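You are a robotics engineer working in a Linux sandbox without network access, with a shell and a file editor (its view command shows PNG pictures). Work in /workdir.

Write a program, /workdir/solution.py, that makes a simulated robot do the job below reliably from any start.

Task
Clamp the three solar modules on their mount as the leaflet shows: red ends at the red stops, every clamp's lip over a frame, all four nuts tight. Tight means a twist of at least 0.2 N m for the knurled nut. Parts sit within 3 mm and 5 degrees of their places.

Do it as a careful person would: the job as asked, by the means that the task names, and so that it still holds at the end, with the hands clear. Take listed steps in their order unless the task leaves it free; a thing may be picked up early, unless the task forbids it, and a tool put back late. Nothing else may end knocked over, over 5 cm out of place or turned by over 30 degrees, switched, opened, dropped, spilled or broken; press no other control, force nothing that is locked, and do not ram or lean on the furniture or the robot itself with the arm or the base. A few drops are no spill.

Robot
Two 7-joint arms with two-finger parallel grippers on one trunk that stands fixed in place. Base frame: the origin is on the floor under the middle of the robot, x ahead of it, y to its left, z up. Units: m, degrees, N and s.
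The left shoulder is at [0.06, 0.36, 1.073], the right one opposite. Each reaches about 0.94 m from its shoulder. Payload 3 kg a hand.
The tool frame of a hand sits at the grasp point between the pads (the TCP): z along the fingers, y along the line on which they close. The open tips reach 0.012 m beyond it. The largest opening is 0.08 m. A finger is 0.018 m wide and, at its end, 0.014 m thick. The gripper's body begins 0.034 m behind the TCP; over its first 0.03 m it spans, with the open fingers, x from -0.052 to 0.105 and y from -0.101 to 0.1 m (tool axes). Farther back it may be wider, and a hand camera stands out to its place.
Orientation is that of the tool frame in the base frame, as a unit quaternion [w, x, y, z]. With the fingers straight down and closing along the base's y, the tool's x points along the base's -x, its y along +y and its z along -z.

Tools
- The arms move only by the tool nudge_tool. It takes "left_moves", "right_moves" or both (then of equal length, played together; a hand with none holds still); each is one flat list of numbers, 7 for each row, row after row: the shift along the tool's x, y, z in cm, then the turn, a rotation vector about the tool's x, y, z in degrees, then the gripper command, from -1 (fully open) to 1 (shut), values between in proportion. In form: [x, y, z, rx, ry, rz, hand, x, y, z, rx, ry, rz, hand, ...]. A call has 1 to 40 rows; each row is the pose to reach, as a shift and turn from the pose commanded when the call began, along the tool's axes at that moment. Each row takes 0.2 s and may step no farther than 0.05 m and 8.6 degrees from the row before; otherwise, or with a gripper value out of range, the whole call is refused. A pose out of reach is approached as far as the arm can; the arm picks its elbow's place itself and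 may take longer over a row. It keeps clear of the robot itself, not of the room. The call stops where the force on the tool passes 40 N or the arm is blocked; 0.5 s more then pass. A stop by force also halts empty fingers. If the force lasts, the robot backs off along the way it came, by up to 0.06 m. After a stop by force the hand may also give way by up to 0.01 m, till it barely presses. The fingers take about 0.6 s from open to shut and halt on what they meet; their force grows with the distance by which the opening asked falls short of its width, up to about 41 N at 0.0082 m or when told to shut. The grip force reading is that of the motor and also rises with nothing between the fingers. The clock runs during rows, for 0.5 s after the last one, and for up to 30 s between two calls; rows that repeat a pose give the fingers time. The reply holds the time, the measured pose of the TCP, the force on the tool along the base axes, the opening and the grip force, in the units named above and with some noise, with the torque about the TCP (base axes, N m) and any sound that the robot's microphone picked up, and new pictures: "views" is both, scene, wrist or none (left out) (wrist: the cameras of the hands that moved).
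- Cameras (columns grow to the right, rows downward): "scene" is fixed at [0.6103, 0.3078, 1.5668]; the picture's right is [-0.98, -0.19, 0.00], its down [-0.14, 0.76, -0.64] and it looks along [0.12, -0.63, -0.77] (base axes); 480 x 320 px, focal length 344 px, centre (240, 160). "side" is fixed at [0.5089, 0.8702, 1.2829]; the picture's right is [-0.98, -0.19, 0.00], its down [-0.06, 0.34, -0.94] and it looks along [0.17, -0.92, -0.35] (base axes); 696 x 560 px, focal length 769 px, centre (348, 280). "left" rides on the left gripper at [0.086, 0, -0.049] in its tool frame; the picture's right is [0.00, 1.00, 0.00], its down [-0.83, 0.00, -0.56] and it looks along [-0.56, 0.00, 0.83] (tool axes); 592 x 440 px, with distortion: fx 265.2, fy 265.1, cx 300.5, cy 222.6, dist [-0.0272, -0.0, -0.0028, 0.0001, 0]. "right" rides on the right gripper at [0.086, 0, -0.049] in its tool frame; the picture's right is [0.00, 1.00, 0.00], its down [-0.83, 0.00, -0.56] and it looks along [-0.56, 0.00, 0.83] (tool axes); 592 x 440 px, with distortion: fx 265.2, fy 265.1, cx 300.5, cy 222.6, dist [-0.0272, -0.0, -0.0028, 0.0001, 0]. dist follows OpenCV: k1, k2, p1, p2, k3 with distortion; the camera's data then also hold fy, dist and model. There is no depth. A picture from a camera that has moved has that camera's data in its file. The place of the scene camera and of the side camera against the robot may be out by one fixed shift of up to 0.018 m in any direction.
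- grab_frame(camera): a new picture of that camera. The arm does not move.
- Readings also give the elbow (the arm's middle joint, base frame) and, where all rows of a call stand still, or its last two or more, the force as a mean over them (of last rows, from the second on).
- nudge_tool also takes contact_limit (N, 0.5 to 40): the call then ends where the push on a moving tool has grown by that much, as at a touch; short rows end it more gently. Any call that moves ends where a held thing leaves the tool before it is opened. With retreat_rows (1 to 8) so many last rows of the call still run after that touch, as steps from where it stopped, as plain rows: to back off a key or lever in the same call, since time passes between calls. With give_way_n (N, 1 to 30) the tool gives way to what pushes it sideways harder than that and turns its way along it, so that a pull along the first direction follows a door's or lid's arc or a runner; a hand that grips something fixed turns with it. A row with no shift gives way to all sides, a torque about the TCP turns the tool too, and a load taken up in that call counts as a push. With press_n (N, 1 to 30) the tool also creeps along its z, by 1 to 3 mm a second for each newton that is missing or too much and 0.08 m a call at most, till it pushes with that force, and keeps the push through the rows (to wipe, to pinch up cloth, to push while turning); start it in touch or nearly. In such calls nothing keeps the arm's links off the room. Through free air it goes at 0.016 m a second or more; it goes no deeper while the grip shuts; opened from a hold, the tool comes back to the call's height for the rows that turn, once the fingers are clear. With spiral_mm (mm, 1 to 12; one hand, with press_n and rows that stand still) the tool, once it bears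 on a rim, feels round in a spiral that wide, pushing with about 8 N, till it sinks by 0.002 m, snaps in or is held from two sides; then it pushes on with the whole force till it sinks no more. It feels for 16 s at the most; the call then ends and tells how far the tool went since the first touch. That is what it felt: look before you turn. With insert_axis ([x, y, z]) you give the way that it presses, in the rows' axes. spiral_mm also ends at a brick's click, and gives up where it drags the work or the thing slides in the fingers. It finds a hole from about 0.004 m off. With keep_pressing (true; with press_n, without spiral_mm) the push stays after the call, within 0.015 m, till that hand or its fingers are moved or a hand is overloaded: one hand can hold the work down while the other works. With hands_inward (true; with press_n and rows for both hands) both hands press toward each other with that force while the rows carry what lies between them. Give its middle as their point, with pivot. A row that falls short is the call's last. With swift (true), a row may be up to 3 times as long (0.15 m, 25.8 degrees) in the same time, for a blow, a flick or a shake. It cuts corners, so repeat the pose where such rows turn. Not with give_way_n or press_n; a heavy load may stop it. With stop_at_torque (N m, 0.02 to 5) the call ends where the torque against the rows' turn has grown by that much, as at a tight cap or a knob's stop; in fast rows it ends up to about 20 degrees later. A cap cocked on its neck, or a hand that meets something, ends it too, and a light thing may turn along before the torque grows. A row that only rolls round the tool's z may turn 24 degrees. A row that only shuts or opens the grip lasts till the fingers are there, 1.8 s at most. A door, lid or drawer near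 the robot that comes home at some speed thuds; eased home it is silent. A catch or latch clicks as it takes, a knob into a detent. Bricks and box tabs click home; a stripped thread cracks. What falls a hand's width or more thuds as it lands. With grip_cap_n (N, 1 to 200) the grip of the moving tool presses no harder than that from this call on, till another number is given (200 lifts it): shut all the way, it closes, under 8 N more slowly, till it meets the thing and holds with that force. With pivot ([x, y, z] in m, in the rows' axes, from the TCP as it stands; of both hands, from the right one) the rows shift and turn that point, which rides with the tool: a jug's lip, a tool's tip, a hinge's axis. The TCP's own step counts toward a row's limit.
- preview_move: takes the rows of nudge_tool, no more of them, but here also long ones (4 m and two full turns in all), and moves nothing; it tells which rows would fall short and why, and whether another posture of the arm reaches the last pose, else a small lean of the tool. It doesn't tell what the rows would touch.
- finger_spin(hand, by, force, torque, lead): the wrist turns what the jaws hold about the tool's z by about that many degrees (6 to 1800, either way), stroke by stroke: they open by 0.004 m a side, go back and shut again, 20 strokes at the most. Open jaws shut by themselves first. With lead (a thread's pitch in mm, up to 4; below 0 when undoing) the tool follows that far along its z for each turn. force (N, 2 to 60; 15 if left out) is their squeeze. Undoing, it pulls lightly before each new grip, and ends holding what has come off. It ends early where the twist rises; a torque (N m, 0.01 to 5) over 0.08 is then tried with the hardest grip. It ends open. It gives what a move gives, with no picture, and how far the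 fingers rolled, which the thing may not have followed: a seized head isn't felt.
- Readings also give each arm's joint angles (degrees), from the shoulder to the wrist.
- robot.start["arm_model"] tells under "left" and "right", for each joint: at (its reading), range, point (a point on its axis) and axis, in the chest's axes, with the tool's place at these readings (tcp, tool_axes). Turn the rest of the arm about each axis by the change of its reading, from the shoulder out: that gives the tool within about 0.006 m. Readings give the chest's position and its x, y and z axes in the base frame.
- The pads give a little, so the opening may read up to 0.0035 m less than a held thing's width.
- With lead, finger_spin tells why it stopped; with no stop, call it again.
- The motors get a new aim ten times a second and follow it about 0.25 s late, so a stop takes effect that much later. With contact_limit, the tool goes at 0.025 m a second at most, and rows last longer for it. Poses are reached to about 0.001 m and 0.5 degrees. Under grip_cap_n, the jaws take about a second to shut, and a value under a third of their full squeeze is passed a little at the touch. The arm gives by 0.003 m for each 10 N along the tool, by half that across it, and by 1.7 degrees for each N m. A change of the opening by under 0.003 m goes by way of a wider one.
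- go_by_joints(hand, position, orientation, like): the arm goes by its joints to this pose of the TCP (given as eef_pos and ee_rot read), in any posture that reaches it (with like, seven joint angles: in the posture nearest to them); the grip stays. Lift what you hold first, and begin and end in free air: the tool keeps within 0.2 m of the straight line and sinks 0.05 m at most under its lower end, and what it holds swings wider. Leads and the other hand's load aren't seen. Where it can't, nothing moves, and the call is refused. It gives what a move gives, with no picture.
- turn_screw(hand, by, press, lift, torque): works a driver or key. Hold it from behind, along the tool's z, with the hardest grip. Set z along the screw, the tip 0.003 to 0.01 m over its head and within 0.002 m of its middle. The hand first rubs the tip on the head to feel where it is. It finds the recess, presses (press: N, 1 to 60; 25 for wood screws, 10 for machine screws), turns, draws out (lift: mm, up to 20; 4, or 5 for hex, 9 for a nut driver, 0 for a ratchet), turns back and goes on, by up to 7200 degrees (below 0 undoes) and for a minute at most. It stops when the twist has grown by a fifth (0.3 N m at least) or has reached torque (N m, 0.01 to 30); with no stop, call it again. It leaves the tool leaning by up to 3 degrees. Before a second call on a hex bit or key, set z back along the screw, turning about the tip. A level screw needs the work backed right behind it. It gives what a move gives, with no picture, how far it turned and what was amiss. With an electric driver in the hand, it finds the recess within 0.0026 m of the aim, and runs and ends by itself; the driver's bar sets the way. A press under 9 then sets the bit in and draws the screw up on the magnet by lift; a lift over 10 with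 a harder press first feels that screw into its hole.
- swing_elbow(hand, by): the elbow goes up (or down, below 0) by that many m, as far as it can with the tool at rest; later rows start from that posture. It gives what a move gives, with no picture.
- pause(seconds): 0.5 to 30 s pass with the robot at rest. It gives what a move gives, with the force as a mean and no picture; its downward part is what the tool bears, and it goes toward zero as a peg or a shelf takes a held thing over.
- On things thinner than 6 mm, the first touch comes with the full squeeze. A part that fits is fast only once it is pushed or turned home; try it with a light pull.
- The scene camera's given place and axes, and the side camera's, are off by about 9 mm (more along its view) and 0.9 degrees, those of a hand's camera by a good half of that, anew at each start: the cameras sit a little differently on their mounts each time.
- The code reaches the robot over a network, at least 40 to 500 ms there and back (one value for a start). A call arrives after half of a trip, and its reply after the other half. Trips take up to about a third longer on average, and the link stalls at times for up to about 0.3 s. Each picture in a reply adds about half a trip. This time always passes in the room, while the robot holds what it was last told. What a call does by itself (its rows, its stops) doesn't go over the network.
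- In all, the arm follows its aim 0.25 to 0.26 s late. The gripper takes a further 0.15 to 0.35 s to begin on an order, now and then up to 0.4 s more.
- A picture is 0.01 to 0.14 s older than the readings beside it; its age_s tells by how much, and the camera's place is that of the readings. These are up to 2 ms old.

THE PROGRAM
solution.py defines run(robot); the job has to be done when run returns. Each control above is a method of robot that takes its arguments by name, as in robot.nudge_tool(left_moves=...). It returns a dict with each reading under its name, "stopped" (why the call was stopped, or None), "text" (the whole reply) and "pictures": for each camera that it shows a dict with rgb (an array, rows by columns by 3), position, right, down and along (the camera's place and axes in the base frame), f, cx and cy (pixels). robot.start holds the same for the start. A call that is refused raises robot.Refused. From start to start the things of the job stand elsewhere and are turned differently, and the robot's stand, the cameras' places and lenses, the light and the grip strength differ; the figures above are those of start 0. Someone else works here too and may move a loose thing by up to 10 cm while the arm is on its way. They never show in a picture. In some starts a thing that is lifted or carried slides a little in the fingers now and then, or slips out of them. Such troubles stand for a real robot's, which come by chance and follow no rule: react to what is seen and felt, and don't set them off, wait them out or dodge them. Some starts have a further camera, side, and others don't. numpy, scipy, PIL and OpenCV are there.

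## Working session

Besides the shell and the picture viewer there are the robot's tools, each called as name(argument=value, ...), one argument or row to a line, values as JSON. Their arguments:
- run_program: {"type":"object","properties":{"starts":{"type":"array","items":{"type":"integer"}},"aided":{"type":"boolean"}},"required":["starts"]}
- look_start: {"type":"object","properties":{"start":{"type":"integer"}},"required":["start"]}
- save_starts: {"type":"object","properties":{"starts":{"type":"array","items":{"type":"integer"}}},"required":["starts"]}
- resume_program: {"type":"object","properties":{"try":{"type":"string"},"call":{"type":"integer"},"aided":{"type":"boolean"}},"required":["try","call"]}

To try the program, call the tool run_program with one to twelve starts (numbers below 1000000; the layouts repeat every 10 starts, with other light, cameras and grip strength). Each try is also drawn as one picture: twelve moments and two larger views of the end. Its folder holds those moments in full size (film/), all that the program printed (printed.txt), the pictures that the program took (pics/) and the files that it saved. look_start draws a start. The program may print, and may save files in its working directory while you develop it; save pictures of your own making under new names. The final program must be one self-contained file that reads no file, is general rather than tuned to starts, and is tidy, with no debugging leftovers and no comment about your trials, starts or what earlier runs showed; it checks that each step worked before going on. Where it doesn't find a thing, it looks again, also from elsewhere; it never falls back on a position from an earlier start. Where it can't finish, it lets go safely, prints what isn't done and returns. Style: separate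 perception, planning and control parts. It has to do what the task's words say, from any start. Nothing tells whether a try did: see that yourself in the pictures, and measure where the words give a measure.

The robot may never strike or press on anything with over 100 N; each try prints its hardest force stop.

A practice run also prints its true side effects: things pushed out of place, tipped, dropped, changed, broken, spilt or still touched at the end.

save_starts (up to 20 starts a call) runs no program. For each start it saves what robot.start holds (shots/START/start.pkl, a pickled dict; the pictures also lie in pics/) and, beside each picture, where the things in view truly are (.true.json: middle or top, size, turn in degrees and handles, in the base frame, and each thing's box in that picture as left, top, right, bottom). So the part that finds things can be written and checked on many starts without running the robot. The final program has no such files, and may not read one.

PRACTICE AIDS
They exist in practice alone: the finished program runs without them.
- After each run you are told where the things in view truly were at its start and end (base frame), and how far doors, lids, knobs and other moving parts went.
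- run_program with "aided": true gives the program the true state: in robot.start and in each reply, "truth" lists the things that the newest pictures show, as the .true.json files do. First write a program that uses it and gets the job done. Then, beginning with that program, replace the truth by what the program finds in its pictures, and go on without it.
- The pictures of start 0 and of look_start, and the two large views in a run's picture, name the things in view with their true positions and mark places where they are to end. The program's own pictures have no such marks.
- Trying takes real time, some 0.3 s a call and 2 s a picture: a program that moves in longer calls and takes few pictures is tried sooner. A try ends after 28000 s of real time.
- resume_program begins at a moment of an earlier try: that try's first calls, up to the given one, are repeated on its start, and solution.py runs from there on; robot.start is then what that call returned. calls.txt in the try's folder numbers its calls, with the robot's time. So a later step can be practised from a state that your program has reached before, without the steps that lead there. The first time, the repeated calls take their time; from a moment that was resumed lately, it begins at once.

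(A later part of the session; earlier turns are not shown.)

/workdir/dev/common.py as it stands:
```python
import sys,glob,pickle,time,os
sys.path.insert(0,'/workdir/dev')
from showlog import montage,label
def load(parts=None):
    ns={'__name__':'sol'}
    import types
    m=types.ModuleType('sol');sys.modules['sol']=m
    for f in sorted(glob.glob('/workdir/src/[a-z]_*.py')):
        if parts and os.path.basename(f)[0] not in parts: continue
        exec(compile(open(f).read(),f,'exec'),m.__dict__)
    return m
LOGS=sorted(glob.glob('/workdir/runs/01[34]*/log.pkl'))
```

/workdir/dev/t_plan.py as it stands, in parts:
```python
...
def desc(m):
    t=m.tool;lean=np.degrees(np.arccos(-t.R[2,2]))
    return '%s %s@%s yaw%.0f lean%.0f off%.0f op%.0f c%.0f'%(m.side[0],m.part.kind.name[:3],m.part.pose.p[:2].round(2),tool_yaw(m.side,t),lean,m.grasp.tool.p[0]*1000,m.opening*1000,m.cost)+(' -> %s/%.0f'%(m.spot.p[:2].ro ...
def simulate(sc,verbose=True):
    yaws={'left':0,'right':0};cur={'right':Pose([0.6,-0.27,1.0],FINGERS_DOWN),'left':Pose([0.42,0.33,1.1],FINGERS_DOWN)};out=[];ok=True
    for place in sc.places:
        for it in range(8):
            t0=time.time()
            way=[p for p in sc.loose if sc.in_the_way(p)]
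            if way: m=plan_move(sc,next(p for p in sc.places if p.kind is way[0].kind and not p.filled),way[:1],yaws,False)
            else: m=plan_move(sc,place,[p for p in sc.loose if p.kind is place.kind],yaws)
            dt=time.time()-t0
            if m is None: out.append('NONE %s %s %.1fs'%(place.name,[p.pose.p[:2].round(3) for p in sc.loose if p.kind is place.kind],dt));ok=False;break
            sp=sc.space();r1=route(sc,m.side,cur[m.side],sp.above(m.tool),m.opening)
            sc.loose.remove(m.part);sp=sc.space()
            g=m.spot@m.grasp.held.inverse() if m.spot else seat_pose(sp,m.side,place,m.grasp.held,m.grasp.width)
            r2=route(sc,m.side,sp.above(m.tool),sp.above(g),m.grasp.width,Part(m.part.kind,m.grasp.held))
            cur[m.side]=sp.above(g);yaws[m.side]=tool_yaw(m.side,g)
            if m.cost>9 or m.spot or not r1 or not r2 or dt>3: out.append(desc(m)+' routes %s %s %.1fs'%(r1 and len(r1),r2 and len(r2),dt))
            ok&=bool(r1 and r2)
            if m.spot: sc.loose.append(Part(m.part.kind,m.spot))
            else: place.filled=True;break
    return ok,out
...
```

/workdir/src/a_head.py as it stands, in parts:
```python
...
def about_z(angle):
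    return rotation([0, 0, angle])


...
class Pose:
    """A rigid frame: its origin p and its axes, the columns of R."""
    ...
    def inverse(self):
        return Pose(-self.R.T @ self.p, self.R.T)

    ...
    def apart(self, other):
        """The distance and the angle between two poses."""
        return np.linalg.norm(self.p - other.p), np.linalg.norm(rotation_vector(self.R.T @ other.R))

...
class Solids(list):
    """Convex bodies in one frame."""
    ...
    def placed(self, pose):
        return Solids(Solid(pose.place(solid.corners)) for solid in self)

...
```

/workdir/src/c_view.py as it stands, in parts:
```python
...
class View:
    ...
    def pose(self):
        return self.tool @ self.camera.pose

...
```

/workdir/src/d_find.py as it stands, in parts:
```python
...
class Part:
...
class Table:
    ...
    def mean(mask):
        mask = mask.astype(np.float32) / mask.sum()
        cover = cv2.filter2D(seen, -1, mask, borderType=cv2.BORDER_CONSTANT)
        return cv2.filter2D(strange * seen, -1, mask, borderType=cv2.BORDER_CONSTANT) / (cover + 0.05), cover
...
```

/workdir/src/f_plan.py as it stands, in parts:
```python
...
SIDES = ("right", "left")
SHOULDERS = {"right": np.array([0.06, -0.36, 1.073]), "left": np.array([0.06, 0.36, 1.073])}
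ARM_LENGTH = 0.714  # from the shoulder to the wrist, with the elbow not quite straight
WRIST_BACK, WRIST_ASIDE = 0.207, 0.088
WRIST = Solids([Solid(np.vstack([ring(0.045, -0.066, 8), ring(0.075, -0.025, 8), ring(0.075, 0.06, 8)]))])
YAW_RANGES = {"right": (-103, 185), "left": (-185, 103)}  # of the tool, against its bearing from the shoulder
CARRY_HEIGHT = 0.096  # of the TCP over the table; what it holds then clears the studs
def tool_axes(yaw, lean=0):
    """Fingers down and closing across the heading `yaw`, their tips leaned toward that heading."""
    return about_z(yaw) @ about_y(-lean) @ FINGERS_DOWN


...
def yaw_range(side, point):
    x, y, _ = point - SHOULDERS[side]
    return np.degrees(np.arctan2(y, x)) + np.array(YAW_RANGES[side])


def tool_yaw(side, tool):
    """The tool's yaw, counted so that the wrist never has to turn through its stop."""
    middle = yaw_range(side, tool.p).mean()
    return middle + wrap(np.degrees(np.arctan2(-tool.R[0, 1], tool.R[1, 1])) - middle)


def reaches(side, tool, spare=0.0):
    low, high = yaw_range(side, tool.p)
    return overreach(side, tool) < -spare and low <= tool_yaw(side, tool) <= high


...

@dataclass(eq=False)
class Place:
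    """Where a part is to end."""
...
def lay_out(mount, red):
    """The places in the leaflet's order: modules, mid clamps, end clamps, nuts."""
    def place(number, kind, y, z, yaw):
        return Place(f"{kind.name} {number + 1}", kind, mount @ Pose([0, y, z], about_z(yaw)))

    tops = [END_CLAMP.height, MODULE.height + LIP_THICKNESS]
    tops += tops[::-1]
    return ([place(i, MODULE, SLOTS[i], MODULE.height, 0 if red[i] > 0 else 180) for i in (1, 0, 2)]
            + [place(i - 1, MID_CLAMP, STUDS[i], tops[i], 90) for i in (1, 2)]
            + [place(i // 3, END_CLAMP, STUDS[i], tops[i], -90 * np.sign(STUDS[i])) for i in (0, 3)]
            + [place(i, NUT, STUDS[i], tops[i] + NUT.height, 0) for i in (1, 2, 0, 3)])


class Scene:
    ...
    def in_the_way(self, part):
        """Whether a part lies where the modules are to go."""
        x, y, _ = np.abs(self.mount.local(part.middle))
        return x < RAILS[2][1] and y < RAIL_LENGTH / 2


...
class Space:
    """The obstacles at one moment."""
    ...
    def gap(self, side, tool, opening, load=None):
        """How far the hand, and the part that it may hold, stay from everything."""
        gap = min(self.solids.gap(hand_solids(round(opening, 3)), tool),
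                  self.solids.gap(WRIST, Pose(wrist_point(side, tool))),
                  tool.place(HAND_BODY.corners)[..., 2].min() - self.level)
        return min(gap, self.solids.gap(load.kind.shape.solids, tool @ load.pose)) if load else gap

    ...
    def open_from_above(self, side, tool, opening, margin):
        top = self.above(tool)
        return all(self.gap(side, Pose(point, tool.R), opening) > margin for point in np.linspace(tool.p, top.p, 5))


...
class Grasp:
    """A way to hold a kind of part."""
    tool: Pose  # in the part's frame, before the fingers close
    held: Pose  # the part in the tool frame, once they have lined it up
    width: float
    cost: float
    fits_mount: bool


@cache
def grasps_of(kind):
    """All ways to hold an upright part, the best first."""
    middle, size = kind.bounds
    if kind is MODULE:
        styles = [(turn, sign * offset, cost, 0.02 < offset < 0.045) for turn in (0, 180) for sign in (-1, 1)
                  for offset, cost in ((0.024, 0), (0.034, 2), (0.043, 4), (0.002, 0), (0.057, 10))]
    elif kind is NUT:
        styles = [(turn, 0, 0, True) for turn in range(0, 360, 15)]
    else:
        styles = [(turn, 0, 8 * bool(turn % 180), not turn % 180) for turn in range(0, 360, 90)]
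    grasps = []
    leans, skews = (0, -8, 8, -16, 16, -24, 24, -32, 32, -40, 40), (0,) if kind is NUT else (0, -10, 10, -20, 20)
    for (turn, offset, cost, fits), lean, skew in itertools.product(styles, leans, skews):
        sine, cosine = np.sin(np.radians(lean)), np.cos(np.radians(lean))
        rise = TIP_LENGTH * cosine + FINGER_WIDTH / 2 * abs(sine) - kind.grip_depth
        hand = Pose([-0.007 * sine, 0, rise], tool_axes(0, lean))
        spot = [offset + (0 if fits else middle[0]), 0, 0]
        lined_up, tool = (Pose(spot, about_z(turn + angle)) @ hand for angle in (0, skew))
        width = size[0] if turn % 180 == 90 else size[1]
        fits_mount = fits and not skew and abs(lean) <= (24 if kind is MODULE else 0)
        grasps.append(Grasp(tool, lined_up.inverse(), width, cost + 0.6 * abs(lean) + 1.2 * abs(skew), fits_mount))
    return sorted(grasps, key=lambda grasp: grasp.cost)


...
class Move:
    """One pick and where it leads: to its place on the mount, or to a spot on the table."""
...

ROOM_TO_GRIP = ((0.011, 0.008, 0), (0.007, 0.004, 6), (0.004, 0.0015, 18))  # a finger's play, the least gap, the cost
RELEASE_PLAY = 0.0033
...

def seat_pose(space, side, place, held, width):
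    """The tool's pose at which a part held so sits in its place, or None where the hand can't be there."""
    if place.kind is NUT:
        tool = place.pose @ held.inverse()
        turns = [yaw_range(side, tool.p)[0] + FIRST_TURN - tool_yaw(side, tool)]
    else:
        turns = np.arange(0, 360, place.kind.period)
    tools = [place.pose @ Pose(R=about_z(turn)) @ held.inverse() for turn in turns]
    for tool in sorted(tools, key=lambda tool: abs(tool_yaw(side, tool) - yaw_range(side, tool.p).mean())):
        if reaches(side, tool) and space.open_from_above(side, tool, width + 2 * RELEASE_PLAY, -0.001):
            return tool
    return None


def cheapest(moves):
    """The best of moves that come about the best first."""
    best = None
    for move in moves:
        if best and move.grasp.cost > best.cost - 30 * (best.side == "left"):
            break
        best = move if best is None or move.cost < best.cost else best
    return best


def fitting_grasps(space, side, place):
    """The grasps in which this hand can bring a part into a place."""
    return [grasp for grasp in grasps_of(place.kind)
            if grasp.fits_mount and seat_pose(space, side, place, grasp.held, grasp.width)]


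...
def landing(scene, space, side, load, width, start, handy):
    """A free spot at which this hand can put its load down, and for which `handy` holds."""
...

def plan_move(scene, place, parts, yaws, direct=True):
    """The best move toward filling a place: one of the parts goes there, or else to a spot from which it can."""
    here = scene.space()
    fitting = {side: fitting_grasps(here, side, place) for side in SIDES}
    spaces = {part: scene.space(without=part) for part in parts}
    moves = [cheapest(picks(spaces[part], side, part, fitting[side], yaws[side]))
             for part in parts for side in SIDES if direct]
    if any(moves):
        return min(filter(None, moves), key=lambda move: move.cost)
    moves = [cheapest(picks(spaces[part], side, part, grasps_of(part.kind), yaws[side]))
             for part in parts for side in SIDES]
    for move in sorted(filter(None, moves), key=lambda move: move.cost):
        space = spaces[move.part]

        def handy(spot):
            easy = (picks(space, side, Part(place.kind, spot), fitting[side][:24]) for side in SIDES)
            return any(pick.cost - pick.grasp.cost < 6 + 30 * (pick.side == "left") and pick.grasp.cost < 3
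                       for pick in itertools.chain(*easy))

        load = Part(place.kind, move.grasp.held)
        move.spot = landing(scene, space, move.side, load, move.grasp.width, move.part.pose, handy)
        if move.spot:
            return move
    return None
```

```bash
cd /workdir && python - <<'EOF'
s=open('src/f_plan.py').read()
s=s.replace('YAW_RANGES = {"right": (-103, 185), "left": (-185, 103)}','YAW_RANGES = {"right": (-113, 190), "left": (-190, 113)}')
s=s.replace("ARM_LENGTH = 0.714","ARM_LENGTH = 0.716")
s=s.replace("for i in (1, 0, 2)]","for i in (1, 0, 2)]").replace("-90 * np.sign(STUDS[i])) for i in (0, 3)]","-90 * np.sign(STUDS[i])) for i in (3, 0)]")
old=s[s.index('@cache\ndef grasps_of'):s.index('@dataclass\nclass Move')]
s=s.replace(old,'''def grips_along(kind):
    """Where the fingers may close on a part: turn, offset, cost, and whether it can go on the mount so."""
    if kind is MODULE:
        offsets = ((0.024, 0, True), (0.034, 2, True), (0.043, 4, True), (0.004, 0, False), (0.057, 10, False))
        return [(turn, sign * offset, *rest) for turn in (0, 180) for sign in (-1, 1) for offset, *rest in offsets]
    turns = range(0, 360, 12 if kind is NUT else 90)
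    awkward = [kind is not NUT and turn % 180 == 90 for turn in turns]
    return [(turn, offset, 8 * across + 15 * bool(offset), not across and not offset)
            for turn, across in zip(turns, awkward) for offset in (0, -0.005, 0.005)]


@cache
def grasps_of(kind):
    """All ways to hold an upright part, the best first. Fingers that come askew line the part up as they close."""
    middle, size = kind.bounds
    skews = {MODULE: range(-20, 21, 10), NUT: [0]}.get(kind, range(-40, 41, 10))
    grasps = []
    for (turn, offset, cost, fits), lean in itertools.product(grips_along(kind), range(-48, 49, 6)):
        sine, cosine = np.sin(np.radians(lean)), np.cos(np.radians(lean))
        rise = TIP_LENGTH * cosine + FINGER_WIDTH / 2 * abs(sine) - kind.grip_depth
        hand = Pose([-0.007 * sine, 0, rise], tool_axes(0, lean))
        spot = Pose([0 if fits else middle[0], 0, 0], about_z(turn)) @ Pose([offset, 0, 0])
        held = (spot @ hand).inverse()
        lowest = hand.place(HAND_BODY.corners)[..., 2].min() + kind.height
        if lowest < 0.002 or HAND_BODY.gap(kind.shape.solids, held) < 0.003:
            continue
        width = size[0] if turn % 180 == 90 else size[1]
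        for skew in skews:
            fits_mount = fits and not skew and abs(lean) <= (24 if kind is MODULE else 0)
            grasps.append(Grasp(spot @ Pose(R=about_z(skew)) @ hand, held, width, skew,
                                cost + 0.6 * abs(lean) + 0.9 * abs(skew), fits_mount))
    return sorted(grasps, key=lambda grasp: grasp.cost)


''')
s=s.replace("    width: float\n    cost: float\n    fits_mount","    width: float\n    skew: float\n    cost: float\n    fits_mount")
old=s[s.index('ROOM_TO_GRIP = '):s.index('def seat_pose')]
s=s.replace(old,'''# Each finger's play before it closes, the least gap to other things, and the cost of making do with these.
ROOM_TO_GRIP = ((0.011, 0.008, 0), (0.007, 0.004, 6), (0.004, 0.0015, 18), (0.004, -0.001, 50))
LEFT_ARM_COST = 30
RELEASE_PLAY = 0.0033
FIRST_TURN, STROKE = 96, 288


def picks(space, side, part, grasps, yaw_now=0.0):
    """The moves by which this hand can take a part, about the best first."""
    for grasp in grasps:
        tool = part.pose @ grasp.tool
        if not reaches(side, tool, 0.001):
            continue
        askew = np.radians(abs(grasp.skew))
        width = grasp.width / np.cos(askew) + FINGER_WIDTH * np.tan(askew)
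        for play, margin, cost in ROOM_TO_GRIP:
            opening = min(width + 2 * play, WIDEST_OPENING)
            if space.gap(side, tool, opening) > margin and space.open_from_above(side, tool, opening, margin):
                cost += grasp.cost + 0.02 * abs(tool_yaw(side, tool) - yaw_now)
                yield Move(side, part, grasp, opening, cost)
                break


def stroke_range(side, point):
    """The yaws between which the hand turns a nut, from where a tightening stroke ends to where it begins."""
    return yaw_range(side, point).mean() + np.array([-STROKE / 2, STROKE / 2])


''')
s=s.replace("turns = [yaw_range(side, tool.p)[0] + FIRST_TURN - tool_yaw(side, tool)]","turns = [stroke_range(side, tool.p)[0] + FIRST_TURN - tool_yaw(side, tool)]")
s=s.replace("        if best and move.grasp.cost > best.cost - 30 * (best.side == \"left\"):","        if best and move.grasp.cost > best.cost:")
old=s[s.index('def plan_move'):]
s=s.replace(old,'''class Planner:
    """Chooses the next move in the scene as it is now."""

    def __init__(self, scene, yaws):
        self.scene, self.yaws = scene, yaws
        self.space = cache(lambda part=None: scene.space(without=part))
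        self.fitting = cache(lambda side, place: fitting_grasps(self.space(), side, place))

    def ranked(self, parts, grasps):
        """The best pick of each part by each hand, the best first."""
        moves = (cheapest(picks(self.space(part), side, part, grasps(side, part), self.yaws[side]))
                 for part in parts for side in SIDES)
        return sorted(filter(None, moves), key=lambda move: move.cost + LEFT_ARM_COST * (move.side == "left"))

    def direct(self, place, parts):
        """A move of one of the parts into the place."""
        moves = self.ranked(parts, lambda side, part: self.fitting(side, place))
        return next((move for move in moves if move.cost < ROOM_TO_GRIP[-1][2]), None)

    def relay(self, parts):
        """A move of one of the parts to a spot from which it is easily taken to the mount."""
        for move in self.ranked(parts, lambda side, part: grasps_of(part.kind)):
            kind, space = move.part.kind, self.space(move.part)
            place = next(place for place in self.scene.places[::-1] if place.kind is kind)
            place = next((place for place in self.scene.places if place.kind is kind and not place.filled), place)

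            def handy(spot):
                return any(pick.cost < 5 for side in SIDES
                           for pick in picks(space, side, Part(kind, spot), self.fitting(side, place)[:8]))

            move.spot = landing(self.scene, space, move.side, Part(kind, move.grasp.held), move.grasp.width,
                                move.part.pose, handy)
            if move.spot:
                return move
        return None

    def urgent(self):
        """The parts that the finished mount would cover or bar the way to."""
        solids = Solids(self.scene.fixed)
        for place in self.scene.places:
            solids += place.kind.shape.solids.placed(place.pose)
        finished = Space(solids, self.scene.level)

        def barred(part):
            moves = (move for side in SIDES for move in picks(finished, side, part, grasps_of(part.kind)))
            return not any(move.cost - move.grasp.cost < ROOM_TO_GRIP[2][2] for move in moves)

        return [part for part in self.scene.loose
                if part.kind is not MODULE and (self.scene.in_the_way(part) or barred(part))]

    def next_move(self, place, only=None):
        """The best move toward filling a place, or None; with `only`, the best one for that part."""
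        scene = self.scene
        urgent = self.urgent() if place.kind is MODULE else []
        if only:
            return (only.kind is place.kind and self.direct(place, [only])) or self.relay([only])
        parts = [part for part in scene.loose if part.kind is place.kind]
        beside_urgent = [part for part in parts if any(part.pose.apart(other.pose)[0] < 0.17 for other in urgent)]
        return (self.relay(urgent) or self.direct(place, beside_urgent) or self.relay(beside_urgent)
                or self.direct(place, parts) or self.relay(parts))
''')
open('src/f_plan.py','w').write(s)
s=open('dev/t_plan.py').read()
old=s[s.index("            way=[p for"):s.index("            dt=time")]
s=s.replace(old,"            m=Planner(sc,yaws).next_move(place)\n")
s=s.replace("lean%.0f off%.0f","lean%.0f skew%d off%.0f").replace("lean,m.grasp.tool.p[0]","lean,m.grasp.skew,m.grasp.tool.p[0]")
open('dev/t_plan.py','w').write(s)
EOF
python dev/t_plan.py
```

```text
_start0 True 8s
     r knu@[ 0.75 -0.3 ] yaw4 lean0 skew0 off0 op39 c6 -> [ 0.67 -0.27]/0 routes 3 3 1.5s
     r sol@[ 0.72 -0.61] yaw-18 lean24 skew0 off-46 op63 c37 routes 3 3 0.7s
     r end@[ 0.64 -0.31] yaw33 lean0 skew0 off4 op47 c10 -> [ 0.63 -0.31]/-30 routes 3 3 0.6s
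_start1 True 7s
     l end@[0.86 0.06] yaw-155 lean42 skew-20 off-4 op44 c96 -> [0.73 0.07]/0 routes 5 3 1.1s
     r sol@[ 0.82 -0.03] yaw-7 lean0 skew0 off57 op69 c16 -> [ 0.73 -0.01]/0 routes 3 3 1.2s
_start8 True 11s
     r knu@[ 0.76 -0.2 ] yaw179 lean6 skew0 off-1 op33 c25 -> [ 0.65 -0.32]/0 routes 3 3 3.8s
     l sol@[0.86 0.07] yaw-44 lean24 skew10 off7 op73 c30 -> [0.75 0.08]/60 routes 5 4 0.8s
_start2 True 14s
     r sol@[ 0.79 -0.43] yaw15 lean0 skew0 off43 op69 c10 routes 3 3 1.9s
     r knu@[ 0.7  -0.27] yaw-4 lean0 skew0 off-5 op39 c21 -> [ 0.67 -0.27]/0 routes 3 3 3.4s
_start3 True 13s
     r knu@[ 0.76 -0.21] yaw183 lean6 skew0 off-1 op33 c25 -> [ 0.67 -0.2 ]/0 routes 3 3 4.4s
     r sol@[ 0.74 -0.54] yaw2 lean0 skew0 off-24 op69 c10 routes 3 3 0.7s
     r sol@[0.8  0.06] yaw218 lean12 skew0 off25 op77 c12 -> [0.75 0.08]/0 routes 3 3 0.8s
     r mid@[ 0.68 -0.08] yaw7 lean0 skew-10 off0 op57 c19 -> [ 0.65 -0.08]/0 routes 3 3 0.8s
     r end@[ 0.62 -0.2 ] yaw161 lean0 skew0 off4 op47 c9 -> [ 0.61 -0.18]/0 routes 3 3 0.2s
_start4 True 7s
     l sol@[0.84 0.03] yaw-50 lean18 skew20 off-6 op79 c36 -> [0.75 0.03]/0 routes 5 3 1.0s
     r end@[ 0.68 -0.21] yaw-3 lean0 skew0 off4 op47 c10 -> [ 0.65 -0.23]/0 routes 3 3 0.4s
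_start5 True 9s
     l sol@[0.85 0.04] yaw-177 lean36 skew20 off20 op80 c43 -> [0.77 0.03]/0 routes 5 3 2.0s
     r mid@[ 0.69 -0.2 ] yaw8 lean6 skew-10 off-1 op45 c20 -> [ 0.67 -0.19]/0 routes 3 3 0.6s
     r end@[ 0.7  -0.28] yaw7 lean0 skew0 off9 op42 c23 -> [ 0.67 -0.29]/0 routes 3 3 0.7s
_start6 True 11s
     r knu@[ 0.75 -0.32] yaw3 lean0 skew0 off0 op33 c18 -> [ 0.67 -0.31]/0 routes 3 3 3.6s
     r knu@[ 0.76 -0.15] yaw-7 leannan skew0 off0 op33 c18 -> [ 0.67 -0.15]/0 routes 3 3 2.0s
     r sol@[0.83 0.04] yaw26 lean12 skew0 off35 op77 c10 -> [0.77 0.03]/0 routes 3 3 0.5s
_start7 True 5s
_start9 True 27s
     r sol@[0.83 0.05] yaw14 lean12 skew20 off-58 op80 c35 -> [0.77 0.03]/0 routes 3 3 10.4s
     r sol@[0.77 0.03] yaw-6 lean0 skew0 off-24 op77 c0 routes 3 3 8.8s
     r mid@[ 0.87 -0.03] yaw177 lean30 skew10 off8 op39 c60 -> [ 0.77 -0.01]/0 routes 3 3 1.3s/workdir/dev/t_plan.py:8: RuntimeWarning: invalid value encountered in arccos
  t=m.tool;lean=np.degrees(np.arccos(-t.R[2,2]))
```

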